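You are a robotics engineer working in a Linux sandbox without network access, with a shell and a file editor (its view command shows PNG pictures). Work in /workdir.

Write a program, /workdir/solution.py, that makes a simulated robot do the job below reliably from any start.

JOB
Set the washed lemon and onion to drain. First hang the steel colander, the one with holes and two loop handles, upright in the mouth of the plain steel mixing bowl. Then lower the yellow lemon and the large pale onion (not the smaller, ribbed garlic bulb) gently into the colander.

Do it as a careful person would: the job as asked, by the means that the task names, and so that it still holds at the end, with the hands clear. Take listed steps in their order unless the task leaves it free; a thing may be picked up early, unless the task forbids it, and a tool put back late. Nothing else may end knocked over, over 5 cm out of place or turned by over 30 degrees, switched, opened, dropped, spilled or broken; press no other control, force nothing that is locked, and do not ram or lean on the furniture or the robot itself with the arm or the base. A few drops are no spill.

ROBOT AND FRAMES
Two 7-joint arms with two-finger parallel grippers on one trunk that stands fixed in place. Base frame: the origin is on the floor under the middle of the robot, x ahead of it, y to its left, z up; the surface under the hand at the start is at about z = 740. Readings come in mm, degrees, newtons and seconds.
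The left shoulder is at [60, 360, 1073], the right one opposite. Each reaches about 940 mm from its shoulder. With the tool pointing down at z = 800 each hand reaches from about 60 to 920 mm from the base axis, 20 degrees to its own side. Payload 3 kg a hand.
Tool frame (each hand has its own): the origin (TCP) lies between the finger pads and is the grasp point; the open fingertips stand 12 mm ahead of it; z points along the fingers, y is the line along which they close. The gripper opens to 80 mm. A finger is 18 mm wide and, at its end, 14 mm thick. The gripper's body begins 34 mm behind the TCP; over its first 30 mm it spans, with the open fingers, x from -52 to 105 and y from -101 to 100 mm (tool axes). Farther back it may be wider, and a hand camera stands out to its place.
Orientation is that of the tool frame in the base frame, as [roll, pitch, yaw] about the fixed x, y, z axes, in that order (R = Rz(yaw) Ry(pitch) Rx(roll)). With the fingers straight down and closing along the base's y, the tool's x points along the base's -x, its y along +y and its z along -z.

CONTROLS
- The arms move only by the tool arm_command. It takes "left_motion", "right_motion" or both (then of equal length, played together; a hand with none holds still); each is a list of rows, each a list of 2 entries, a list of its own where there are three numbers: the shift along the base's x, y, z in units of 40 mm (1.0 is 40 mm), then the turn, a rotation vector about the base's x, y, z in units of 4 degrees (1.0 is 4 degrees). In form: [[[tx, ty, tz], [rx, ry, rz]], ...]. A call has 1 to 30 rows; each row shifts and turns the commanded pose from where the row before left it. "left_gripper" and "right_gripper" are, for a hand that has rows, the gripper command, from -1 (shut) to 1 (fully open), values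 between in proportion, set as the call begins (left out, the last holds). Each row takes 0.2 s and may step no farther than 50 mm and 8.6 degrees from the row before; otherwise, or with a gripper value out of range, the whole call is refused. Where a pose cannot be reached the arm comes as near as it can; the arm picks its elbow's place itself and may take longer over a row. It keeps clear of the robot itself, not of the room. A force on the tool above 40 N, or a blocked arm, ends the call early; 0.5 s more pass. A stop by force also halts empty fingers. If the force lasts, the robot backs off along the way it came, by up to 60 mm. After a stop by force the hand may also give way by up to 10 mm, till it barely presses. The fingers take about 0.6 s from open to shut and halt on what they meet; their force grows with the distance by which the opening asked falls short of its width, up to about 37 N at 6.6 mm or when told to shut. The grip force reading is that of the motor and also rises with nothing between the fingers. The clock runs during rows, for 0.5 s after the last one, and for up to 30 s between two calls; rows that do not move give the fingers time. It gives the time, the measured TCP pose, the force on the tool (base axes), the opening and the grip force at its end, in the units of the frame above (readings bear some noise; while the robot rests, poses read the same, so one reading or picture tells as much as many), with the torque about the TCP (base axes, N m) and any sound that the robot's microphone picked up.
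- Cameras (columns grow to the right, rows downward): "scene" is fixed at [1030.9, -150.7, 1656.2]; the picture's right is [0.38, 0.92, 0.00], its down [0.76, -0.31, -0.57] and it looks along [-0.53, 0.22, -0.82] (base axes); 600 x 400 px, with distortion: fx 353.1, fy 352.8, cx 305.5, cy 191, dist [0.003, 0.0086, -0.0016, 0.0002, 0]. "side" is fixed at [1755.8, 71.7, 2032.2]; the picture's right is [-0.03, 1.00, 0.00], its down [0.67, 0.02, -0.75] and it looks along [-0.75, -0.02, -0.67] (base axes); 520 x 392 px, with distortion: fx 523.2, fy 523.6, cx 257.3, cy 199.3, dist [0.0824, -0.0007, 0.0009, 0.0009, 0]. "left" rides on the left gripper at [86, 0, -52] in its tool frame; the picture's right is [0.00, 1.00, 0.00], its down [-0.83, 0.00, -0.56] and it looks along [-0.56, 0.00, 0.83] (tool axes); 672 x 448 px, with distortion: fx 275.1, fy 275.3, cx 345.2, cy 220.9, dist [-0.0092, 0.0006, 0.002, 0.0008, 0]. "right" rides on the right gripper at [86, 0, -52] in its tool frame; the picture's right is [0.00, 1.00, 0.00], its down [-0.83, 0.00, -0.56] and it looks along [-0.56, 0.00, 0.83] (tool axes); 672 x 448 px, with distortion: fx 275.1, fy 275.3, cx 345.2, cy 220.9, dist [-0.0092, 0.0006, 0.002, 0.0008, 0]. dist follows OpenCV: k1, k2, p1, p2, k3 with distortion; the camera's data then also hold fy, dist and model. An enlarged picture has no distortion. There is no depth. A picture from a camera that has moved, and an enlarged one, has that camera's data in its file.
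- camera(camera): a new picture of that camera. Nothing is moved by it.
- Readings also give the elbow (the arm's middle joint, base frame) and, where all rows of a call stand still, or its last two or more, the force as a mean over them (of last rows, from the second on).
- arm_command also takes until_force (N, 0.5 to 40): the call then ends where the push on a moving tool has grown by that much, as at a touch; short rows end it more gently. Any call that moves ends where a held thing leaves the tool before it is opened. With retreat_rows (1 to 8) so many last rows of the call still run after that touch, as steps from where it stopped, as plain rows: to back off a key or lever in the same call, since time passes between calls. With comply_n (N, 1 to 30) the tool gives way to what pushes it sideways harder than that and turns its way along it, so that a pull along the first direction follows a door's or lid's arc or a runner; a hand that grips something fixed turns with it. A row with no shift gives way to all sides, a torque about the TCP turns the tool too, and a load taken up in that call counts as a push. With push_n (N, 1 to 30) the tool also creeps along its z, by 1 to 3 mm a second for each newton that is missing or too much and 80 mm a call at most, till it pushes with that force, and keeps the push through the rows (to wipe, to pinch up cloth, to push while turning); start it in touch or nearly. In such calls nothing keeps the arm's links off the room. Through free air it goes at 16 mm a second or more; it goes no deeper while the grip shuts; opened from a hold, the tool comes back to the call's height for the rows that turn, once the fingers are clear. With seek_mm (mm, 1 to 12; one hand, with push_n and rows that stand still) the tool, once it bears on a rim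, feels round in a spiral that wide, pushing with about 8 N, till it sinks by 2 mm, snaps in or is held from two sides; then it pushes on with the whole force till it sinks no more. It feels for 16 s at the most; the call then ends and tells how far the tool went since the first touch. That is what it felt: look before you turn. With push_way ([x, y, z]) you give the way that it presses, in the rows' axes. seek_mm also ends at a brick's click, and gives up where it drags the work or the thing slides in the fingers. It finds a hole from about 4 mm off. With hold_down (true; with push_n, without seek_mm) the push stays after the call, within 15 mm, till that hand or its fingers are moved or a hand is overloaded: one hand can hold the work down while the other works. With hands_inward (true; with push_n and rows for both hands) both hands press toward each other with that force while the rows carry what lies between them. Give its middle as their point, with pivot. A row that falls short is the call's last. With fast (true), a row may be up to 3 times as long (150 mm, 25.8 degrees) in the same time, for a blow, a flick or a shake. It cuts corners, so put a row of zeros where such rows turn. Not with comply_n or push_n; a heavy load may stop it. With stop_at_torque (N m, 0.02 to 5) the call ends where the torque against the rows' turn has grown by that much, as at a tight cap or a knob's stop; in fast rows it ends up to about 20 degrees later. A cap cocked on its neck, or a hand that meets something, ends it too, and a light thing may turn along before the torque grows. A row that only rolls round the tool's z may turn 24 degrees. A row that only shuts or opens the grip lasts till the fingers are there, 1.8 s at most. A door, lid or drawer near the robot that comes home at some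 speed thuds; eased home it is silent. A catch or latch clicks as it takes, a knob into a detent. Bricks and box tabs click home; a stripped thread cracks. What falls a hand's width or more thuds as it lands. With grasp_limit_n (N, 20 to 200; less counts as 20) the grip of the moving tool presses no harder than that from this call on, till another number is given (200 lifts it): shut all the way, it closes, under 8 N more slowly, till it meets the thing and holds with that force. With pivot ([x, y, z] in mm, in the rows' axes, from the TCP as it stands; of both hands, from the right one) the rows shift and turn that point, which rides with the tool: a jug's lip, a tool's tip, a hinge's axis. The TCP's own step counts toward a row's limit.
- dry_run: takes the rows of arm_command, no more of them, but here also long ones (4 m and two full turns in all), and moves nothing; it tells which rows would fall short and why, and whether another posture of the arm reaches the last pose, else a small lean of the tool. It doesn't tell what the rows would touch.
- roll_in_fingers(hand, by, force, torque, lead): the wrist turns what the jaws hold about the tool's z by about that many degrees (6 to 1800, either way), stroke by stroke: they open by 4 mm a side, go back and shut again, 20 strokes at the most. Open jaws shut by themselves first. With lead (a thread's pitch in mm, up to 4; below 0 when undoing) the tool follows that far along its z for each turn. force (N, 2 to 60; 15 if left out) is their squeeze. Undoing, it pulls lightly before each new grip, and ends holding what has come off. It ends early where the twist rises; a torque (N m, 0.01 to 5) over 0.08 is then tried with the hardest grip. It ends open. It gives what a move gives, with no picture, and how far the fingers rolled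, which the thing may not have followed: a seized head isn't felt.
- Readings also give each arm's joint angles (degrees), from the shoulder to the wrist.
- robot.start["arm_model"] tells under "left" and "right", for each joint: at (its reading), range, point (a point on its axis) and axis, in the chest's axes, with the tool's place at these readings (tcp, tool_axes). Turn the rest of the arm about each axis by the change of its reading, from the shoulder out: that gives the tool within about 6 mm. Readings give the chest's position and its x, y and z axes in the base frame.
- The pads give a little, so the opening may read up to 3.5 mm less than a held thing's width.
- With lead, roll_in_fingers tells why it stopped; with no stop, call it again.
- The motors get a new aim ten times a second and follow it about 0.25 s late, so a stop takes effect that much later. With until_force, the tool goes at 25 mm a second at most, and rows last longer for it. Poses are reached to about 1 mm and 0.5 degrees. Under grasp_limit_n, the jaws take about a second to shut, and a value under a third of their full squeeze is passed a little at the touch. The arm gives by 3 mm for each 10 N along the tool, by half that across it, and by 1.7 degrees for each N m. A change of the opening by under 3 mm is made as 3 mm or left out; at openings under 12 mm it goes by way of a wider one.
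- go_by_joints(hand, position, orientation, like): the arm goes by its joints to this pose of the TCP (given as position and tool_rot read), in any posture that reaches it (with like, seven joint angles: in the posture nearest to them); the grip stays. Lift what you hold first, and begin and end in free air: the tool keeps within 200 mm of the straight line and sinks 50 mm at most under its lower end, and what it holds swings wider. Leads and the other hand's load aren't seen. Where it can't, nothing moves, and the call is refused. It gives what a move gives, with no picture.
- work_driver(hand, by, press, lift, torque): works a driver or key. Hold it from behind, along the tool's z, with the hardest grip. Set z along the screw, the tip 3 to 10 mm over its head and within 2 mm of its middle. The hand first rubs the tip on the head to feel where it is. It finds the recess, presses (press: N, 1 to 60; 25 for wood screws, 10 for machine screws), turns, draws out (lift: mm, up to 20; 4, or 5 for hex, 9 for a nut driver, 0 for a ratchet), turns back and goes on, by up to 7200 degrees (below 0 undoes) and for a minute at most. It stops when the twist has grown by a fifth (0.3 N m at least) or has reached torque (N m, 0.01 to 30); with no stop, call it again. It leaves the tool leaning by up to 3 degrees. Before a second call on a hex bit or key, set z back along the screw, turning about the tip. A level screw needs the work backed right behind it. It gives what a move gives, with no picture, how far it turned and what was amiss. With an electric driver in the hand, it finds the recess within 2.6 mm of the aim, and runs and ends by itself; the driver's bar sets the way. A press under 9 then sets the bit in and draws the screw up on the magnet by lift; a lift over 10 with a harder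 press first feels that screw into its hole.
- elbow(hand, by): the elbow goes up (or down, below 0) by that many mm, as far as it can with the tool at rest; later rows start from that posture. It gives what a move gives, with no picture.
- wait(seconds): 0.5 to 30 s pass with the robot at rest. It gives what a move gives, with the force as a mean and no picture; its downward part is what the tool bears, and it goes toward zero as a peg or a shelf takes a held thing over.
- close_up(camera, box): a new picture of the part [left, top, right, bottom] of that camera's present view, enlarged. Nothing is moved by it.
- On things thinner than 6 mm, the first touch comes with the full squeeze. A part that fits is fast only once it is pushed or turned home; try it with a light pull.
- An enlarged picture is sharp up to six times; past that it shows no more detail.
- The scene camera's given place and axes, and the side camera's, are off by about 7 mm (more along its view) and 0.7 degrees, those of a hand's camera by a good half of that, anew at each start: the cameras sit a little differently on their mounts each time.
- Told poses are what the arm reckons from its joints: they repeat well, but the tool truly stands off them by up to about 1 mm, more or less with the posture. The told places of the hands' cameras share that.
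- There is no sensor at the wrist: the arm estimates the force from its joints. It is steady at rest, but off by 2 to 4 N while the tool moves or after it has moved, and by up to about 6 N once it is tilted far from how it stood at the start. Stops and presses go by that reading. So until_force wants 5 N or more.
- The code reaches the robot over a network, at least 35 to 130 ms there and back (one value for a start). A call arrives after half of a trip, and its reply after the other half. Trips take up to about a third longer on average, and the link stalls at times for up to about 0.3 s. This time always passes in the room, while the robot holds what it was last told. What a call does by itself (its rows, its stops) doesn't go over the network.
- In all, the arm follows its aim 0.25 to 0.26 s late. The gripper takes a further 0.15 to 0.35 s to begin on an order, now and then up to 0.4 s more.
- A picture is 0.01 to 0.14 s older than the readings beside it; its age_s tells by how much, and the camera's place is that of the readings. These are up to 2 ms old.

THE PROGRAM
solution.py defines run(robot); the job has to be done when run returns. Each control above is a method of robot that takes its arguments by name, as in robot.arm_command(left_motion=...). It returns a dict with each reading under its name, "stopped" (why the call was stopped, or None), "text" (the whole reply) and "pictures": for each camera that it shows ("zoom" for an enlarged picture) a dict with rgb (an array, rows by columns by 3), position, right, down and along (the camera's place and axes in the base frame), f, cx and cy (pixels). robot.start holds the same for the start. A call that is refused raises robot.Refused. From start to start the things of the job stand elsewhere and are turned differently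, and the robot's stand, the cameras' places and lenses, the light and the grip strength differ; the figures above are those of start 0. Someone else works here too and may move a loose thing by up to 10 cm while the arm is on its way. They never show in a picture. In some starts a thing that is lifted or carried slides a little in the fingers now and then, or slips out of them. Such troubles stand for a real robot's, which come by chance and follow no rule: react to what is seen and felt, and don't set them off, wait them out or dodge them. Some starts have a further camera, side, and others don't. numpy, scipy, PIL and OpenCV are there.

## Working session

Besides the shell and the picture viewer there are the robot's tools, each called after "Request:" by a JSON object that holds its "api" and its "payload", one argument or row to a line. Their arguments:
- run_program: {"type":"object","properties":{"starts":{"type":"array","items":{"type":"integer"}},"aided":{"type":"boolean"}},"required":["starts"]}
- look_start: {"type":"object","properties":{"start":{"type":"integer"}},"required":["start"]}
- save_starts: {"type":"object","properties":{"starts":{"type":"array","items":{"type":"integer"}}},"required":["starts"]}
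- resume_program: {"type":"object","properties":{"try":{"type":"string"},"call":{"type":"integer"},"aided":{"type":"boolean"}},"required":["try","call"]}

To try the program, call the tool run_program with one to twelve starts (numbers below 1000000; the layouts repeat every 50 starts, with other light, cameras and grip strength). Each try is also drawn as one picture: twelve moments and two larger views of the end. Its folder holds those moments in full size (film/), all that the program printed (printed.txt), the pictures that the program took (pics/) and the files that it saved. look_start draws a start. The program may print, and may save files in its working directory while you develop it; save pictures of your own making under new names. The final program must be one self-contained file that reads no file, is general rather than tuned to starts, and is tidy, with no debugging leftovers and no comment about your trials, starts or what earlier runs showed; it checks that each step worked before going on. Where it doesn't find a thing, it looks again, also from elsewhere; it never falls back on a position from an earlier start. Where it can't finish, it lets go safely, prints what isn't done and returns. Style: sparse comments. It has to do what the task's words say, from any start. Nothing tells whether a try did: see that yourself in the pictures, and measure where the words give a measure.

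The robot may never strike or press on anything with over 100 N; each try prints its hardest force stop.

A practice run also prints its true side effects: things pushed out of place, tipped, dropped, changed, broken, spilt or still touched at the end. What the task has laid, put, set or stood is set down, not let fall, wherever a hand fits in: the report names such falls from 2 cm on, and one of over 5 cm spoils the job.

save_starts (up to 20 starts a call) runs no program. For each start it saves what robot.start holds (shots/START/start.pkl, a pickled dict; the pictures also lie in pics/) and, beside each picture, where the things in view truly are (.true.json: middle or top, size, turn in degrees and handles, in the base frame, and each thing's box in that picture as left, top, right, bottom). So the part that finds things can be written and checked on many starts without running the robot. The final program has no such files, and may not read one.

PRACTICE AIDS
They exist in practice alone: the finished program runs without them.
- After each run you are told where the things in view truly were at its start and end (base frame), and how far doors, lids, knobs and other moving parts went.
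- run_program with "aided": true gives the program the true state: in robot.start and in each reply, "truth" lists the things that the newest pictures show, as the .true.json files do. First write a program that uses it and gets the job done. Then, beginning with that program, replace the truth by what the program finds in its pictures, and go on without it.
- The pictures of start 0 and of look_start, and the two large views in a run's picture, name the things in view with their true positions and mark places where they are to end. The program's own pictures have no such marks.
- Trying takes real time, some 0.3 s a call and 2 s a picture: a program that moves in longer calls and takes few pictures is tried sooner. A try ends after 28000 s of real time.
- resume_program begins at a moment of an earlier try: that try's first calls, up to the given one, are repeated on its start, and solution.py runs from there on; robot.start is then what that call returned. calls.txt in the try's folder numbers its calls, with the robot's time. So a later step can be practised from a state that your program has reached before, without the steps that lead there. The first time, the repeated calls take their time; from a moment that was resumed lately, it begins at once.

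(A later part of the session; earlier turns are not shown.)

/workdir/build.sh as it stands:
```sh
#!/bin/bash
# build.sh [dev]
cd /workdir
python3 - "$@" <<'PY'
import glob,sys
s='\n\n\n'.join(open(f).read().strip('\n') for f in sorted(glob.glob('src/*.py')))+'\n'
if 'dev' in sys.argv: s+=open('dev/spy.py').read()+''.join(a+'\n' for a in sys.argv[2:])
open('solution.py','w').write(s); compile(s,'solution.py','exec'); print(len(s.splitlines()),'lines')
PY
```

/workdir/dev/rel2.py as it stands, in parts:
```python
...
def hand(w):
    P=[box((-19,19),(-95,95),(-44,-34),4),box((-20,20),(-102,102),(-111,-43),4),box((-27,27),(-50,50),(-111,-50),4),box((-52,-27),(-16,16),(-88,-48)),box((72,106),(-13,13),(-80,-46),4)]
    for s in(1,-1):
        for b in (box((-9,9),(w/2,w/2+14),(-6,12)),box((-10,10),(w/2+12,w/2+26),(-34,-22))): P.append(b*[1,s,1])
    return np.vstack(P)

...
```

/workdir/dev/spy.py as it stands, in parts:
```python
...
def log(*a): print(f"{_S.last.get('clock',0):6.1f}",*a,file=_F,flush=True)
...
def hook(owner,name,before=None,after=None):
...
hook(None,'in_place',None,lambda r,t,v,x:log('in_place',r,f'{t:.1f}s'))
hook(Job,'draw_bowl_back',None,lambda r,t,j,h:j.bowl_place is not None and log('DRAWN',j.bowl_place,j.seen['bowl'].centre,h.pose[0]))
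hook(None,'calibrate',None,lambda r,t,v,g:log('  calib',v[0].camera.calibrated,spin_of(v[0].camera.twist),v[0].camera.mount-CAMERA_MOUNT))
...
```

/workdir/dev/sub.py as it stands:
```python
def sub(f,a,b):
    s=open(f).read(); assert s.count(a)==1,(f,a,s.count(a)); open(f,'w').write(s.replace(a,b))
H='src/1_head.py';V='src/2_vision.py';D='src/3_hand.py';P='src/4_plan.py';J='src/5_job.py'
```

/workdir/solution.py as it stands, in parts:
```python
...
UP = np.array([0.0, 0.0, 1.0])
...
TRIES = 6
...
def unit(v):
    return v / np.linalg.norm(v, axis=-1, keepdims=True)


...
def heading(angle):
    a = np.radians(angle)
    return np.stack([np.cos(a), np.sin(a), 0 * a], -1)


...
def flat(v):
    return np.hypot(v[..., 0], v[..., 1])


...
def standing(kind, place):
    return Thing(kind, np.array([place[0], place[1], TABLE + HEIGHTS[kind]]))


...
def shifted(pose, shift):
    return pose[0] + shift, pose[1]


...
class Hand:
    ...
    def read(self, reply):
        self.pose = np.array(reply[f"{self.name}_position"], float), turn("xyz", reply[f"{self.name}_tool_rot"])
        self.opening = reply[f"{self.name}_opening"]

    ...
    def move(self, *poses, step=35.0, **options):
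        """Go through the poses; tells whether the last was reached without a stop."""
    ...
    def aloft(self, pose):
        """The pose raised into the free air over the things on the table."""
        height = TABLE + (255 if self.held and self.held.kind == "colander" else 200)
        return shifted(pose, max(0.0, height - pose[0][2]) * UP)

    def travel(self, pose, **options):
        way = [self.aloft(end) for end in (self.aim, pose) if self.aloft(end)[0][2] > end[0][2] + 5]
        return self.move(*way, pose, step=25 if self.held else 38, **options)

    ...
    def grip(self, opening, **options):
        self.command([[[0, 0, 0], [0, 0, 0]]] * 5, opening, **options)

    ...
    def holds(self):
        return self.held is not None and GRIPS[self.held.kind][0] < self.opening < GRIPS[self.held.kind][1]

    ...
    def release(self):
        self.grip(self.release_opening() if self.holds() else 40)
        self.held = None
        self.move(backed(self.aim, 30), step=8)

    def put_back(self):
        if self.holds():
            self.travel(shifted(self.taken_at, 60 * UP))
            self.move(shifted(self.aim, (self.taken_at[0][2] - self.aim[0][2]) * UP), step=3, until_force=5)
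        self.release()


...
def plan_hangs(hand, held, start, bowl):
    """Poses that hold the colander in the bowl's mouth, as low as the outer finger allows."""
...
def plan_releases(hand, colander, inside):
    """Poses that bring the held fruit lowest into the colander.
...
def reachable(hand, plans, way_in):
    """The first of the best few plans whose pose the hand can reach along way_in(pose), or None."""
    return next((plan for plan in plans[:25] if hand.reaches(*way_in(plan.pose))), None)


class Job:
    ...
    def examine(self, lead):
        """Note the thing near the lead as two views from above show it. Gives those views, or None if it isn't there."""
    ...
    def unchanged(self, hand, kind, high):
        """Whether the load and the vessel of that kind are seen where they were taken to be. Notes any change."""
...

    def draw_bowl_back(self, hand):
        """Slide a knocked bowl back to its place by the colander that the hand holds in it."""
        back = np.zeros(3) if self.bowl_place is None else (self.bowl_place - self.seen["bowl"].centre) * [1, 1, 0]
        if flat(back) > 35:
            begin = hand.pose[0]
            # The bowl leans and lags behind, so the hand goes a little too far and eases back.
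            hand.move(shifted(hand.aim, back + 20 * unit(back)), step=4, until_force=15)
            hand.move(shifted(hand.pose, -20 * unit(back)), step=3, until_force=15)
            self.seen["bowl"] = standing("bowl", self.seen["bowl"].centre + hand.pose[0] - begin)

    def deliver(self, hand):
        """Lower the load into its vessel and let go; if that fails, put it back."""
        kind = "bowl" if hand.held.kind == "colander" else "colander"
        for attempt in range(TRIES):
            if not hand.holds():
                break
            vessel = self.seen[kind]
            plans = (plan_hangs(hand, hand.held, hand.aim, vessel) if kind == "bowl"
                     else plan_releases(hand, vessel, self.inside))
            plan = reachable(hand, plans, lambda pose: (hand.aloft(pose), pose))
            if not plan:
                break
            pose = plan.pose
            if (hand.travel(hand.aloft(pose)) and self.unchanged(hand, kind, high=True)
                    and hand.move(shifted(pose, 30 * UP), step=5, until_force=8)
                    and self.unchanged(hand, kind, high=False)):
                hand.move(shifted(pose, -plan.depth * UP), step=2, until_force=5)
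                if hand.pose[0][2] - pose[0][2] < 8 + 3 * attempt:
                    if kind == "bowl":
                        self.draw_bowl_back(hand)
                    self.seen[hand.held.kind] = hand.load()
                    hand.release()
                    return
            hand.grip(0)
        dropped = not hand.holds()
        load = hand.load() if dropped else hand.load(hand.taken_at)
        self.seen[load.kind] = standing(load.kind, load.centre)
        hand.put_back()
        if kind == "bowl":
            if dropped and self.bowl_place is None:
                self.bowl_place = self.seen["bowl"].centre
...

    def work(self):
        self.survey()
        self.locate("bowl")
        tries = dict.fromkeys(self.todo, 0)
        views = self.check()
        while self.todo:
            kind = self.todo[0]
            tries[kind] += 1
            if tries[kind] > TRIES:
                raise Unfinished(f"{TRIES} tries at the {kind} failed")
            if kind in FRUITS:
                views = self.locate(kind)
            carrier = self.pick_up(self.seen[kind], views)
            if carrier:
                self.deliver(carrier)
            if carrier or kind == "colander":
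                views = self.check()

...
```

Request:
{"api": "run_program", "payload": {
  "starts": [0,5,19,23,26,27],
  "aided": true
}}

```text
start 0: the program ran to its end; ended at 107 s after 61 calls; force stops 0; side effects: mixing bowl was pushed out of place; picture: runs/022_start0/film.png
truly, at the start (base frame, mm): colander middle [470.0, 200.0, 796.0], turned 90.0 degrees; mixing bowl top [417.0, -159.0, 744.0], turned 7.0 degrees; lemon middle [727.0, -210.0, 768.0], turned 179.0 degrees; onion middle [832.0, -179.0, 779.0], turned -157.0 degrees; steel mixing bowl middle [417.0, -159.0, 795.0], turned 7.0 degrees; piece of mozzarella middle [720.0, 359.0, 754.0], turned 71.0 degrees; piece of mozzarella middle [673.0, 409.0, 754.0], turned 114.0 degrees; basil leaf middle [704.0, 391.0, 752.0], turned 140.0 degrees; plain pizza base middle [740.0, 120.0, 750.0], turned 80.0 degrees; piece of mozzarella middle [734.0, 427.0, 754.0], turned 160.0 degrees; pizza pan middle [740.0, 120.0, 747.0], turned 0.0 degrees; basil leaf middle [764.0, 405.0, 752.0], turned 50.0 degrees; piece of mozzarella middle [788.0, 379.0, 754.0], turned 54.0 degrees; margherita pizza middle [740.0, 425.0, 750.0], turned 40.0 degrees; piece of mozzarella middle [694.0, 475.0, 754.0], turned 167.0 degrees; pizza pan middle [740.0, 425.0, 747.0], turned 0.0 degrees
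truly, at the end (base frame, mm): colander middle [451.0, -218.0, 808.0], turned 90.0 degrees; mixing bowl top [451.0, -219.0, 744.0], turned 4.0 degrees; lemon middle [727.0, -210.0, 768.0], turned 179.0 degrees; onion middle [832.0, -179.0, 779.0], turned -157.0 degrees; steel mixing bowl middle [451.0, -219.0, 795.0], turned 4.0 degrees; tomato middle [632.0, -424.0, 788.0]; tomato middle [638.0, -520.0, 788.0]
The colander hangs in the bowl, with the lemon and the onion in it.

start 5: the program ran to its end; ended at 219 s after 130 calls; force stops 0; side effects: mixing bowl was pushed out of place; picture: runs/022_start5/film.png
truly, at the start (base frame, mm): colander middle [397.0, 173.0, 796.0], turned 91.0 degrees; mixing bowl top [422.0, -157.0, 744.0], turned 17.0 degrees; lemon middle [733.0, -218.0, 768.0], turned 62.0 degrees; onion middle [836.0, -101.0, 779.0], turned 173.0 degrees; piece of mozzarella middle [673.0, 409.0, 754.0], turned 114.0 degrees; piece of mozzarella middle [720.0, 359.0, 754.0], turned 71.0 degrees; basil leaf middle [704.0, 391.0, 752.0], turned 140.0 degrees; steel mixing bowl middle [422.0, -157.0, 795.0], turned 17.0 degrees; piece of mozzarella middle [734.0, 427.0, 754.0], turned 160.0 degrees; plain pizza base middle [740.0, 120.0, 750.0], turned 80.0 degrees; pizza pan middle [740.0, 120.0, 747.0], turned 0.0 degrees; margherita pizza middle [740.0, 425.0, 750.0], turned 40.0 degrees; piece of mozzarella middle [694.0, 475.0, 754.0], turned 167.0 degrees; basil leaf middle [764.0, 405.0, 752.0], turned 50.0 degrees; piece of mozzarella middle [788.0, 379.0, 754.0], turned 54.0 degrees; pizza pan middle [740.0, 425.0, 747.0], turned 0.0 degrees
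truly, at the end (base frame, mm): colander middle [527.0, -256.0, 808.0], turned 89.0 degrees; mixing bowl top [526.0, -256.0, 744.0], turned 9.0 degrees; lemon middle [733.0, -218.0, 768.0], turned 62.0 degrees; onion middle [836.0, -101.0, 779.0], turned 173.0 degrees; steel mixing bowl middle [526.0, -256.0, 795.0], turned 9.0 degrees; tomato middle [632.0, -424.0, 788.0]; tomato middle [638.0, -520.0, 788.0]
The colander hangs in the bowl, with the lemon and the onion in it.

start 19: the program ran to its end; ended at 110 s after 61 calls; force stops 0; side effects: mixing bowl was pushed out of place; picture: runs/022_start19/film.png
truly, at the start (base frame, mm): colander middle [420.0, 200.0, 796.0], turned 90.0 degrees; mixing bowl top [370.0, -195.0, 744.0], turned 158.0 degrees; lemon middle [781.0, -93.0, 768.0], turned -89.0 degrees; onion middle [707.0, -225.0, 779.0], turned 92.0 degrees; steel mixing bowl middle [370.0, -195.0, 795.0], turned 158.0 degrees; piece of mozzarella middle [623.0, 409.0, 754.0], turned 114.0 degrees; piece of mozzarella middle [670.0, 359.0, 754.0], turned 71.0 degrees; basil leaf middle [654.0, 391.0, 752.0], turned 140.0 degrees; plain pizza base middle [690.0, 120.0, 750.0], turned 80.0 degrees; pizza pan middle [690.0, 120.0, 747.0], turned 0.0 degrees; piece of mozzarella middle [684.0, 427.0, 754.0], turned 160.0 degrees; piece of mozzarella middle [644.0, 475.0, 754.0], turned 167.0 degrees; margherita pizza middle [690.0, 425.0, 750.0], turned 40.0 degrees; basil leaf middle [714.0, 405.0, 752.0], turned 50.0 degrees; pizza pan middle [690.0, 425.0, 747.0], turned 0.0 degrees; tomato middle [582.0, -424.0, 788.0]
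truly, at the end (base frame, mm): colander middle [407.0, -249.0, 808.0], turned 87.0 degrees; mixing bowl top [407.0, -249.0, 744.0], turned 154.0 degrees; lemon middle [781.0, -93.0, 768.0], turned -89.0 degrees; onion middle [707.0, -225.0, 779.0], turned 92.0 degrees; steel mixing bowl middle [407.0, -249.0, 795.0], turned 154.0 degrees; tomato middle [582.0, -424.0, 788.0]; tomato middle [588.0, -520.0, 788.0]; piece of mozzarella middle [623.0, 409.0, 754.0], turned 114.0 degrees
The colander hangs in the bowl, with the lemon and the onion in it.

start 23: the program ran to its end; ended at 174 s after 102 calls; force stops 0; side effects: mixing bowl was pushed out of place; picture: runs/022_start23/film.png
truly, at the start (base frame, mm): colander middle [409.0, 273.0, 796.0], turned 100.0 degrees; mixing bowl top [401.0, -111.0, 744.0], turned -91.0 degrees; lemon middle [654.0, -66.0, 768.0], turned -117.0 degrees; onion middle [805.0, -156.0, 779.0], turned -113.0 degrees; steel mixing bowl middle [401.0, -111.0, 795.0], turned -91.0 degrees; piece of mozzarella middle [673.0, 459.0, 754.0], turned 114.0 degrees; piece of mozzarella middle [720.0, 409.0, 754.0], turned 71.0 degrees; basil leaf middle [704.0, 441.0, 752.0], turned 140.0 degrees; plain pizza base middle [740.0, 170.0, 750.0], turned 80.0 degrees; pizza pan middle [740.0, 170.0, 747.0], turned 0.0 degrees; piece of mozzarella middle [734.0, 477.0, 754.0], turned 160.0 degrees; piece of mozzarella middle [694.0, 525.0, 754.0], turned 167.0 degrees; margherita pizza middle [740.0, 475.0, 750.0], turned 40.0 degrees; basil leaf middle [764.0, 455.0, 752.0], turned 50.0 degrees; tomato middle [632.0, -374.0, 788.0]; pizza pan middle [740.0, 475.0, 747.0], turned 0.0 degrees
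truly, at the end (base frame, mm): colander middle [448.0, -189.0, 808.0], turned 88.0 degrees; mixing bowl top [448.0, -189.0, 744.0], turned -102.0 degrees; lemon middle [654.0, -66.0, 768.0], turned -117.0 degrees; onion middle [805.0, -156.0, 779.0], turned -113.0 degrees; steel mixing bowl middle [448.0, -189.0, 795.0], turned -102.0 degrees; tomato middle [632.0, -374.0, 788.0]; tomato middle [638.0, -470.0, 788.0]
The colander hangs in the bowl, with the lemon and the onion in it.

start 26: the program ran to its end; ended at 109 s after 61 calls; force stops 0; side effects: mixing bowl was pushed out of place; picture: runs/022_start26/film.png
truly, at the start (base frame, mm): colander middle [491.0, 65.0, 796.0], turned 180.0 degrees; mixing bowl top [459.0, -186.0, 744.0], turned -95.0 degrees; lemon middle [873.0, -142.0, 768.0], turned -68.0 degrees; onion middle [860.0, -287.0, 779.0], turned -7.0 degrees; tomato middle [682.0, -474.0, 788.0]; steel mixing bowl middle [459.0, -186.0, 795.0], turned -95.0 degrees; tomato middle [688.0, -570.0, 788.0]; mushroom middle [787.0, -484.0, 782.0], turned 37.0 degrees; wooden spoon middle [790.0, -376.0, 747.0], turned 0.0 degrees; cherry tomato middle [800.0, -520.0, 776.0], turned 30.0 degrees; wooden board middle [790.0, -525.0, 751.0], turned 0.0 degrees; mushroom middle [788.0, -600.0, 781.0], turned 38.0 degrees
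truly, at the end (base frame, mm): colander middle [514.0, -252.0, 808.0], turned 170.0 degrees; mixing bowl top [514.0, -251.0, 744.0], turned -95.0 degrees; lemon middle [873.0, -142.0, 768.0], turned -68.0 degrees; onion middle [860.0, -287.0, 779.0], turned -7.0 degrees; steel mixing bowl middle [514.0, -251.0, 795.0], turned -95.0 degrees
The colander hangs in the bowl, with the lemon and the onion in it.

start 27: the program ran to its end; ended at 207 s after 114 calls; force stops 0; side effects: mixing bowl was pushed out of place; picture: runs/022_start27/film.png
truly, at the start (base frame, mm): colander middle [471.0, 121.0, 796.0], turned 83.0 degrees; mixing bowl top [478.0, -245.0, 744.0], turned -177.0 degrees; lemon middle [676.0, -196.0, 768.0], turned -141.0 degrees; onion middle [881.0, -261.0, 779.0], turned 82.0 degrees; piece of mozzarella middle [723.0, 359.0, 754.0], turned 114.0 degrees; piece of mozzarella middle [770.0, 309.0, 754.0], turned 71.0 degrees; basil leaf middle [754.0, 341.0, 752.0], turned 140.0 degrees; steel mixing bowl middle [478.0, -245.0, 795.0], turned -177.0 degrees; piece of mozzarella middle [784.0, 377.0, 754.0], turned 160.0 degrees; margherita pizza middle [790.0, 375.0, 750.0], turned 40.0 degrees; piece of mozzarella middle [744.0, 425.0, 754.0], turned 167.0 degrees; basil leaf middle [814.0, 355.0, 752.0], turned 50.0 degrees; piece of mozzarella middle [838.0, 329.0, 754.0], turned 54.0 degrees; pizza pan middle [790.0, 375.0, 747.0], turned 0.0 degrees; plain pizza base middle [790.0, 70.0, 750.0], turned 80.0 degrees; pizza pan middle [790.0, 70.0, 747.0], turned 0.0 degrees
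truly, at the end (base frame, mm): colander middle [608.0, -344.0, 808.0], turned 78.0 degrees; mixing bowl top [608.0, -344.0, 744.0], turned 178.0 degrees; lemon middle [676.0, -196.0, 768.0], turned -141.0 degrees; onion middle [881.0, -261.0, 779.0], turned 82.0 degrees; steel mixing bowl middle [608.0, -344.0, 795.0], turned 178.0 degrees
truly, parts that move: dial turns from 0 (shut) to 355 (open) degrees: 0 at the start, 0 to 0 on the way, 0 at the end
The colander hangs in the bowl, with the lemon and the onion in it.
```

```bash
cd /workdir && for s in 0 5 19 23 26 27; do echo "== $s"; sed -n '/take True/,$p' runs/022_start$s/dev.txt | grep -E "take|STOP|failed|DRAWN|truth|check|PUT|SLID|DRIFT|in_place|None" | cut -c1-170; done
```

```text
== 0
  54.1 take True 2.6 call 35 force 37.3
  62.3 in_place True 0.1s
  83.2   move failed left [ 563.1 -237.9  868.7] goal [ 569.4 -248.4  866.1] 1.0
  86.3 DRAWN [ 460.7 -231.3  849.7] [ 455.3 -220.6  849.5] [ 553.8 -220.4  867.3]
  86.3   truth col[458.0, -218.0, 817.0]t3 bow[451.0, -219.0, 795.0]t0 lem[727.0, -210.0, 768.0]t0 oni[832.0, -179.0, 779.0]t0
 103.7 check ['lemon', 'onion'] col[451.0, -218.0, 808.0]t4 bow[451.0, -219.0, 795.0]t0 lem[727.0, -210.0, 768.0]t0 oni[832.0, -179.0, 779.0]t0
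== 5
  60.6 take True 2.6 call 36 force 44.6
  68.6 in_place True 0.1s
  92.6 DRAWN [ 503.2 -183.6  849.9] [ 505.  -183.6  849.5] [ 602.7 -184.   867.8]
  92.6   truth col[505.0, -184.0, 822.0]t1 bow[489.0, -181.0, 802.0]t12 lem[733.0, -218.0, 768.0]t0 oni[836.0, -101.0, 779.0]t0
 110.2 check ['colander', 'lemon', 'onion'] col[493.0, -180.0, 820.0]t15 bow[479.0, -179.0, 795.0]t0 lem[733.0, -218.0, 768.0]t0 oni[836.0, -101.0, 779.0]t0
 125.2 take True 2.6 call 70 force 45.2
 129.7   STOP 73 right [577.7, -176.5, 996.5] 0.0 stopped in row 5 (right hand): the held thing left the tool; the commanded pose is now the measured one
 129.7   move failed right [ 577.7 -176.5  996.5] goal [ 603.4 -183.6  995. ] 12.0
 131.2 PUT BACK False
 131.2   truth col[589.0, -170.0, 829.0]t8 bow[531.0, -172.0, 813.0]t47 lem[733.0, -218.0, 768.0]t0 oni[836.0, -101.0, 779.0]t0
 142.1   -> None 0.2s
 149.9 check ['colander', 'lemon', 'onion'] col[589.0, -171.0, 829.0]t8 bow[531.0, -172.0, 813.0]t47 lem[733.0, -218.0, 768.0]t0 oni[836.0, -101.0, 779.0]t0
 165.1 take True 2.6 call 97 force 44.8
 170.9 in_place False 0.1s
 175.7   DRIFT [-26.8   6.7  -0. ] was bowl [ 505.  -183.6  849.5] s0.00 tilt0.0 yaw0 | err [28.  -7.6  0. ] yaw-15 T0
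 179.7 in_place True 0.1s
 199.5 DRAWN [ 529.  -265.1  849.5] [ 531.4 -264.8  849.5] [ 631.1 -265.2  866.3]
 199.5   truth col[534.0, -262.0, 822.0]t2 bow[525.0, -256.0, 796.0]t1 lem[733.0, -218.0, 768.0]t0 oni[836.0, -101.0, 779.0]t0
 215.7 check ['lemon', 'onion'] col[527.0, -256.0, 808.0]t6 bow[526.0, -256.0, 795.0]t0 lem[733.0, -218.0, 768.0]t0 oni[836.0, -101.0, 779.0]t0
== 19
  56.8 take True 2.6 call 36 force 41.2
  65.2 in_place True 0.1s
  85.8   move failed left [ 519.7 -273.9  870. ] goal [ 525.7 -282.6  866.2] 0.9
  88.9 DRAWN [ 416.3 -265.9  849.8] [ 410.8 -257.7  849.5] [ 509.6 -257.   870. ]
  88.9   truth col[414.0, -254.0, 822.0]t4 bow[405.0, -249.0, 796.0]t1 lem[781.0, -93.0, 768.0]t0 oni[707.0, -225.0, 779.0]t0
 106.6 check ['lemon', 'onion'] col[407.0, -249.0, 808.0]t2 bow[407.0, -249.0, 795.0]t0 lem[781.0, -93.0, 768.0]t0 oni[707.0, -225.0, 779.0]t0
== 23
  53.9 take True 2.8 call 36 force 25.8
  62.2 in_place True 0.1s
  84.2 DRAWN [ 476.9 -148.4  849.9] [ 476.  -146.9  849.5] [ 574.2 -130.2  868.7]
  84.2   truth col[479.0, -144.0, 822.0]t3 bow[462.0, -141.0, 802.0]t13 lem[654.0, -66.0, 768.0]t0 oni[805.0, -156.0, 779.0]t0
 101.5 check ['colander', 'lemon', 'onion'] col[461.0, -136.0, 818.0]t14 bow[449.0, -134.0, 795.0]t0 lem[654.0, -66.0, 768.0]t0 oni[805.0, -156.0, 779.0]t0
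 120.1 take True 2.8 call 69 force 25.9
 126.2 in_place False 0.1s
 130.8   DRIFT [-26.3  12.3  -0. ] was bowl [ 476.  -146.9  849.5] s0.00 tilt0.0 yaw0 | err [ 27.  -12.9   0. ] yaw-85 T0
 134.8 in_place True 0.1s
 154.8 DRAWN [ 456.  -229.5  849.5] [ 457.7 -229.7  849.5] [ 555.2 -213.   867.7]
 154.8   truth col[458.0, -212.0, 822.0]t18 bow[451.0, -204.0, 803.0]t15 lem[654.0, -66.0, 768.0]t0 oni[805.0, -156.0, 779.0]t0
 171.7 check ['lemon', 'onion'] col[448.0, -189.0, 808.0]t3 bow[448.0, -189.0, 795.0]t0 lem[654.0, -66.0, 768.0]t0 oni[805.0, -156.0, 779.0]t0
== 26
  56.9 take True 2.6 call 35 force 30.2
  64.3 in_place True 0.1s
  84.7   move failed left [ 544.7 -168.1  869.7] goal [ 543.7 -168.2  866.3] 0.5
  87.7 DRAWN [ 513.6 -250.   849.9] [ 513.2 -250.8  849.5] [ 531.4 -153.6  869.8]
  87.7   truth col[516.0, -248.0, 821.0]t2 bow[514.0, -251.0, 795.0]t0 lem[873.0, -142.0, 768.0]t0 oni[860.0, -287.0, 779.0]t0
 105.6 check ['lemon', 'onion'] col[514.0, -252.0, 808.0]t5 bow[514.0, -251.0, 795.0]t0 lem[873.0, -142.0, 768.0]t0 oni[860.0, -287.0, 779.0]t0
== 27
  87.7 take True 2.7 call 50 force 23.8
  96.7 in_place True 0.1s
 118.5 DRAWN [ 555.9 -278.8  849.8] [ 557.2 -282.1  849.5] [ 654.8 -299.9  868.9]
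 118.5   truth col[559.0, -282.0, 822.0]t2 bow[543.0, -275.0, 803.0]t14 lem[676.0, -196.0, 768.0]t0 oni[881.0, -261.0, 779.0]t0
 135.1 check ['colander', 'lemon', 'onion'] col[545.0, -274.0, 819.0]t16 bow[532.0, -269.0, 795.0]t0 lem[676.0, -196.0, 768.0]t0 oni[881.0, -261.0, 779.0]t0
 151.0 take True 2.7 call 81 force 23.7
 156.4 in_place False 0.1s
 161.2   DRIFT [-24.5  13.2  -0. ] was bowl [ 557.2 -282.1  849.5] s0.00 tilt0.0 yaw0 | err [ 25.2 -13.1   0. ] yaw0 T0
 165.7 in_place True 0.1s
 186.8 DRAWN [ 612.6 -346.6  849.5] [ 613.3 -345.8  849.5] [ 710.5 -364.   864.4]
 186.8   truth col[616.0, -345.0, 819.0]t2 bow[606.0, -344.0, 795.0]t0 lem[676.0, -196.0, 768.0]t0 oni[881.0, -261.0, 779.0]t0
 203.6 check ['lemon', 'onion'] col[608.0, -344.0, 808.0]t5 bow[608.0, -344.0, 795.0]t0 lem[676.0, -196.0, 768.0]t0 oni[881.0, -261.0, 779.0]t0
```

```bash
cd /workdir && python3 - <<'E'
import sys,re; sys.path.insert(0,'dev')
from sub import *
s=open(J).read()
a=s.index('    def draw_bowl_back'); b=s.index('    def work(self)')
s=s[:a]+'''    def draw_bowl_back(self, hand):
        """Slide a knocked bowl back by the colander that the hand holds in it. Tells whether there was need."""
        bowl, place, begin = self.seen["bowl"], self.bowl_place, hand.pose[0]
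        self.bowl_place = None
        if place is None or flat(place - bowl.centre) < 35:
            return False
        way = (place - bowl.centre) * [1, 1, 0]
        lag = 22 * unit(way)
        hand.move(shifted(hand.aim, way + lag), step=4, until_force=15)
        self.seen["bowl"] = standing("bowl", bowl.centre + hand.pose[0] - begin - lag)
        hand.move(shifted(hand.pose, 40 * UP - lag), step=5)
        return True

    def lower(self, hand, kind, plan, slack):
        """Bring the load down into the vessel of that kind. Tells whether it ends within slack of the plan's height."""
        pose = plan.pose
        if not (hand.travel(hand.aloft(pose)) and self.unchanged(hand, kind, high=True)
                and hand.move(shifted(pose, 30 * UP), step=5, until_force=8) and self.unchanged(hand, kind, high=False)):
            return False
        hand.move(shifted(pose, -plan.depth * UP), step=2, until_force=5)
        return hand.holds() and hand.pose[0][2] - pose[0][2] < slack

    def deliver(self, hand):
        """Lower the load into its vessel and let go; if that fails, put it back."""
        kind = "bowl" if hand.held.kind == "colander" else "colander"
        for attempt in range(TRIES):
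            if not hand.holds():
                break
            plans = (plan_hangs(hand, hand.held, hand.aim, self.seen[kind]) if kind == "bowl"
                     else plan_releases(hand, self.seen[kind], self.inside))
            plan = reachable(hand, plans, lambda pose: (hand.aloft(pose), pose))
            if not plan:
                break
            if self.lower(hand, kind, plan, 8 + 3 * attempt) and not self.draw_bowl_back(hand):
                self.seen[hand.held.kind] = hand.load()
                hand.release()
                return
            hand.grip(0)
        dropped = not hand.holds()
        load = hand.load() if dropped else hand.load(hand.taken_at)
        self.seen[load.kind] = standing(load.kind, load.centre)
        hand.put_back()
        if kind == "bowl":
            if dropped and self.bowl_place is None:
                self.bowl_place = self.seen["bowl"].centre
            self.examine(self.seen["bowl"])

'''+s[b:]
open(J,'w').write(s)
sub('dev/spy.py',"lambda r,t,j,h:j.bowl_place is not None and log('DRAWN',j.bowl_place,j.seen['bowl'].centre,h.pose[0])","lambda r,t,j,h:r and log('DRAWN',j.seen['bowl'].centre,h.pose[0])")
E
./build.sh dev "ONLY_HANG=True" && cat >> solution.py <<'E'
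def _pre(j,h):
    if not hasattr(j,'x'): j.x=j.bowl_place=j.seen['bowl'].centre+85*heading(np.random.default_rng().uniform(-40,40)); log('TARGET',j.x)
hook(Job,'deliver',_pre)
E
```

```text
1205 lines
```

Request:
{"api": "run_program", "payload": {
  "starts": [5,19,23,27],
  "aided": true
}}

```text
start 5: the program ran to its end; ended at 130 s after 78 calls; force stops 0; side effects: mixing bowl was pushed out of place; picture: runs/023_start5/film.png
truly, at the start (base frame, mm): colander middle [397.0, 173.0, 796.0], turned 91.0 degrees; mixing bowl top [422.0, -157.0, 744.0], turned 17.0 degrees; lemon middle [733.0, -218.0, 768.0], turned 62.0 degrees; onion middle [836.0, -101.0, 779.0], turned 173.0 degrees; piece of mozzarella middle [673.0, 409.0, 754.0], turned 114.0 degrees; piece of mozzarella middle [720.0, 359.0, 754.0], turned 71.0 degrees; basil leaf middle [704.0, 391.0, 752.0], turned 140.0 degrees; steel mixing bowl middle [422.0, -157.0, 795.0], turned 17.0 degrees; piece of mozzarella middle [734.0, 427.0, 754.0], turned 160.0 degrees; plain pizza base middle [740.0, 120.0, 750.0], turned 80.0 degrees; pizza pan middle [740.0, 120.0, 747.0], turned 0.0 degrees; margherita pizza middle [740.0, 425.0, 750.0], turned 40.0 degrees; piece of mozzarella middle [694.0, 475.0, 754.0], turned 167.0 degrees; basil leaf middle [764.0, 405.0, 752.0], turned 50.0 degrees; piece of mozzarella middle [788.0, 379.0, 754.0], turned 54.0 degrees; pizza pan middle [740.0, 425.0, 747.0], turned 0.0 degrees
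truly, at the end (base frame, mm): colander middle [485.0, -168.0, 808.0], turned 91.0 degrees; mixing bowl top [486.0, -168.0, 744.0], turned 16.0 degrees; lemon middle [733.0, -218.0, 768.0], turned 62.0 degrees; onion middle [836.0, -101.0, 779.0], turned 173.0 degrees; tomato middle [632.0, -424.0, 788.0]; tomato middle [638.0, -520.0, 788.0]; steel mixing bowl middle [486.0, -168.0, 795.0], turned 16.0 degrees
The colander hangs in the bowl, with the lemon and the onion in it.

start 19: the program ran to its end; ended at 128 s after 77 calls; force stops 0; side effects: mixing bowl was pushed out of place; picture: runs/023_start19/film.png
truly, at the start (base frame, mm): colander middle [420.0, 200.0, 796.0], turned 90.0 degrees; mixing bowl top [370.0, -195.0, 744.0], turned 158.0 degrees; lemon middle [781.0, -93.0, 768.0], turned -89.0 degrees; onion middle [707.0, -225.0, 779.0], turned 92.0 degrees; steel mixing bowl middle [370.0, -195.0, 795.0], turned 158.0 degrees; piece of mozzarella middle [623.0, 409.0, 754.0], turned 114.0 degrees; piece of mozzarella middle [670.0, 359.0, 754.0], turned 71.0 degrees; basil leaf middle [654.0, 391.0, 752.0], turned 140.0 degrees; plain pizza base middle [690.0, 120.0, 750.0], turned 80.0 degrees; pizza pan middle [690.0, 120.0, 747.0], turned 0.0 degrees; piece of mozzarella middle [684.0, 427.0, 754.0], turned 160.0 degrees; piece of mozzarella middle [644.0, 475.0, 754.0], turned 167.0 degrees; margherita pizza middle [690.0, 425.0, 750.0], turned 40.0 degrees; basil leaf middle [714.0, 405.0, 752.0], turned 50.0 degrees; pizza pan middle [690.0, 425.0, 747.0], turned 0.0 degrees; tomato middle [582.0, -424.0, 788.0]
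truly, at the end (base frame, mm): colander middle [434.0, -186.0, 808.0], turned 101.0 degrees; mixing bowl top [434.0, -186.0, 744.0], turned 160.0 degrees; lemon middle [781.0, -93.0, 768.0], turned -89.0 degrees; onion middle [707.0, -225.0, 779.0], turned 92.0 degrees; tomato middle [582.0, -424.0, 788.0]; tomato middle [588.0, -520.0, 788.0]; steel mixing bowl middle [434.0, -186.0, 795.0], turned 160.0 degrees; piece of mozzarella middle [623.0, 409.0, 754.0], turned 114.0 degrees
The colander hangs in the bowl, with the lemon and the onion in it.

start 23: the program ran to its end; ended at 141 s after 89 calls; force stops 0; side effects: mixing bowl was pushed out of place; picture: runs/023_start23/film.png
truly, at the start (base frame, mm): colander middle [409.0, 273.0, 796.0], turned 100.0 degrees; mixing bowl top [401.0, -111.0, 744.0], turned -91.0 degrees; lemon middle [654.0, -66.0, 768.0], turned -117.0 degrees; onion middle [805.0, -156.0, 779.0], turned -113.0 degrees; steel mixing bowl middle [401.0, -111.0, 795.0], turned -91.0 degrees; piece of mozzarella middle [673.0, 459.0, 754.0], turned 114.0 degrees; piece of mozzarella middle [720.0, 409.0, 754.0], turned 71.0 degrees; basil leaf middle [704.0, 441.0, 752.0], turned 140.0 degrees; plain pizza base middle [740.0, 170.0, 750.0], turned 80.0 degrees; pizza pan middle [740.0, 170.0, 747.0], turned 0.0 degrees; piece of mozzarella middle [734.0, 477.0, 754.0], turned 160.0 degrees; piece of mozzarella middle [694.0, 525.0, 754.0], turned 167.0 degrees; margherita pizza middle [740.0, 475.0, 750.0], turned 40.0 degrees; basil leaf middle [764.0, 455.0, 752.0], turned 50.0 degrees; tomato middle [632.0, -374.0, 788.0]; pizza pan middle [740.0, 475.0, 747.0], turned 0.0 degrees
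truly, at the end (base frame, mm): colander middle [452.0, -73.0, 808.0], turned 96.0 degrees; mixing bowl top [451.0, -73.0, 744.0], turned -91.0 degrees; lemon middle [654.0, -66.0, 768.0], turned -117.0 degrees; onion middle [805.0, -156.0, 779.0], turned -113.0 degrees; tomato middle [632.0, -374.0, 788.0]; tomato middle [638.0, -470.0, 788.0]
The colander hangs in the bowl, with the lemon and the onion in it.

start 27: the program ran to its end; ended at 134 s after 79 calls; force stops 0; side effects: mixing bowl was pushed out of place; picture: runs/023_start27/film.png
truly, at the start (base frame, mm): colander middle [471.0, 121.0, 796.0], turned 83.0 degrees; mixing bowl top [478.0, -245.0, 744.0], turned -177.0 degrees; lemon middle [676.0, -196.0, 768.0], turned -141.0 degrees; onion middle [881.0, -261.0, 779.0], turned 82.0 degrees; piece of mozzarella middle [723.0, 359.0, 754.0], turned 114.0 degrees; piece of mozzarella middle [770.0, 309.0, 754.0], turned 71.0 degrees; basil leaf middle [754.0, 341.0, 752.0], turned 140.0 degrees; steel mixing bowl middle [478.0, -245.0, 795.0], turned -177.0 degrees; piece of mozzarella middle [784.0, 377.0, 754.0], turned 160.0 degrees; margherita pizza middle [790.0, 375.0, 750.0], turned 40.0 degrees; piece of mozzarella middle [744.0, 425.0, 754.0], turned 167.0 degrees; basil leaf middle [814.0, 355.0, 752.0], turned 50.0 degrees; piece of mozzarella middle [838.0, 329.0, 754.0], turned 54.0 degrees; pizza pan middle [790.0, 375.0, 747.0], turned 0.0 degrees; plain pizza base middle [790.0, 70.0, 750.0], turned 80.0 degrees; pizza pan middle [790.0, 70.0, 747.0], turned 0.0 degrees
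truly, at the end (base frame, mm): colander middle [533.0, -208.0, 808.0], turned 80.0 degrees; mixing bowl top [533.0, -208.0, 744.0], turned 177.0 degrees; lemon middle [685.0, -191.0, 768.0], turned -141.0 degrees; onion middle [881.0, -261.0, 779.0], turned 82.0 degrees; steel mixing bowl middle [533.0, -208.0, 795.0], turned 177.0 degrees
The colander hangs in the bowl, with the lemon and the onion in it.
```

```bash
cd /workdir && for d in runs/023_*; do echo "== $d"; sed -n '/take True/,$p' $d/dev.txt | grep -E "TARGET|take|STOP|failed|DRAWN|truth|check|PUT|SLID|DRIFT|in_place|None" | cut -c1-150; done
```

```text
== runs/023_start19
  57.3 take True 2.6 call 36 force 42.2
  60.3 TARGET [ 452.8 -179.2  849.7]
  65.8 in_place True 0.2s
  88.5 DRAWN [ 452.7 -180.4  849.5] [ 551.9 -181.6  908. ]
  92.8 in_place False 0.1s
  94.7   DRIFT [-19.5  -5.6  -0. ] was bowl [ 452.7 -180.4  849.5] s0.00 tilt0.0 yaw0 | err [18.7  5.6  0. ] yaw20 T0
  98.3 in_place True 0.1s
 108.4   truth col[439.0, -189.0, 817.0]t2 bow[434.0, -186.0, 795.0]t0 lem[781.0, -93.0, 768.0]t0 oni[707.0, -225.0, 779.0]t0
 125.2 check ['lemon', 'onion'] col[434.0, -186.0, 808.0]t5 bow[434.0, -186.0, 795.0]t0 lem[781.0, -93.0, 768.0]t0 oni[707.0, -225.0, 779.0]t0
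== runs/023_start23
  73.0 take True 2.8 call 48 force 25.9
  75.9 TARGET [469.9 -62.1 849.9]
  80.9 in_place True 0.1s
 103.1 DRAWN [468.7 -62.9 849.5] [568.3 -46.1 908.5]
 106.7 in_place False 0.1s
 108.4   DRIFT [-16.8 -10.1  -0. ] was bowl [468.7 -62.9 849.5] s0.00 tilt0.0 yaw0 | err [17.7 10.1  0. ] yaw-89 T0
 111.7 in_place True 0.1s
 121.3   truth col[457.0, -77.0, 817.0]t4 bow[451.0, -73.0, 795.0]t0 lem[654.0, -66.0, 768.0]t0 oni[805.0, -156.0, 779.0]t0
 137.3 check ['lemon', 'onion'] col[452.0, -73.0, 808.0]t3 bow[451.0, -73.0, 795.0]t0 lem[654.0, -66.0, 768.0]t0 oni[805.0, -156.0, 779.0]t0
== runs/023_start27
  62.2 take True 2.7 call 36 force 24.3
  65.3 TARGET [ 555.8 -209.7  849.7]
  70.7 in_place True 0.2s
  94.8 DRAWN [ 557.1 -209.8  849.5] [ 654.2 -227.8  905.7]
  98.6 in_place False 0.1s
 100.7   DRIFT [-22.8   1.1  -0. ] was bowl [ 557.1 -209.8  849.5] s0.00 tilt0.0 yaw0 | err [23.1 -1.8  0. ] yaw4 T0
 104.8 in_place True 0.1s
 114.9   truth col[537.0, -212.0, 815.0]t4 bow[534.0, -208.0, 795.0]t0 lem[685.0, -191.0, 768.0]t0 oni[881.0, -261.0, 779.0]t0
 131.2 check ['lemon', 'onion'] col[533.0, -208.0, 808.0]t4 bow[533.0, -208.0, 795.0]t0 lem[685.0, -191.0, 768.0]t0 oni[881.0, -261.0, 779.0]t0
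== runs/023_start5
  62.1 take True 2.6 call 37 force 44.7
  65.1 TARGET [ 506.  -172.7  850. ]
  70.1 in_place True 0.1s
  92.5 DRAWN [ 505.5 -170.6  849.5] [ 604.8 -169.   908.8]
  96.1 in_place False 0.1s
  97.9   DRIFT [-19.    2.6  -0. ] was bowl [ 505.5 -170.6  849.5] s0.00 tilt0.0 yaw0 | err [19.5 -2.6  0. ] yaw-16 T0
 101.3 in_place True 0.1s
 110.9   truth col[489.0, -165.0, 818.0]t3 bow[486.0, -168.0, 795.0]t0 lem[733.0, -218.0, 768.0]t0 oni[836.0, -101.0, 779.0]t0
 126.8 check ['lemon', 'onion'] col[485.0, -168.0, 808.0]t4 bow[486.0, -168.0, 795.0]t0 lem[733.0, -218.0, 768.0]t0 oni[836.0, -101.0, 779.0]t0
```

```bash
cd /workdir && python3 - <<'E'
import sys,re; sys.path.insert(0,'dev')
from sub import *
sub(J,"lag = 22 * unit(way)","lag = 30 * unit(way)")
sub(J,"if self.lower(hand, kind, plan, 8 + 3 * attempt) and not self.draw_bowl_back(hand):","if self.lower(hand, kind, plan, 8 + 3 * attempt) and not (kind == \"bowl\" and self.draw_bowl_back(hand)):")
E
./build.sh dev "EMU={'lemon':(1,11),'onion':(1,11)}"
```

```text
1205 lines
```

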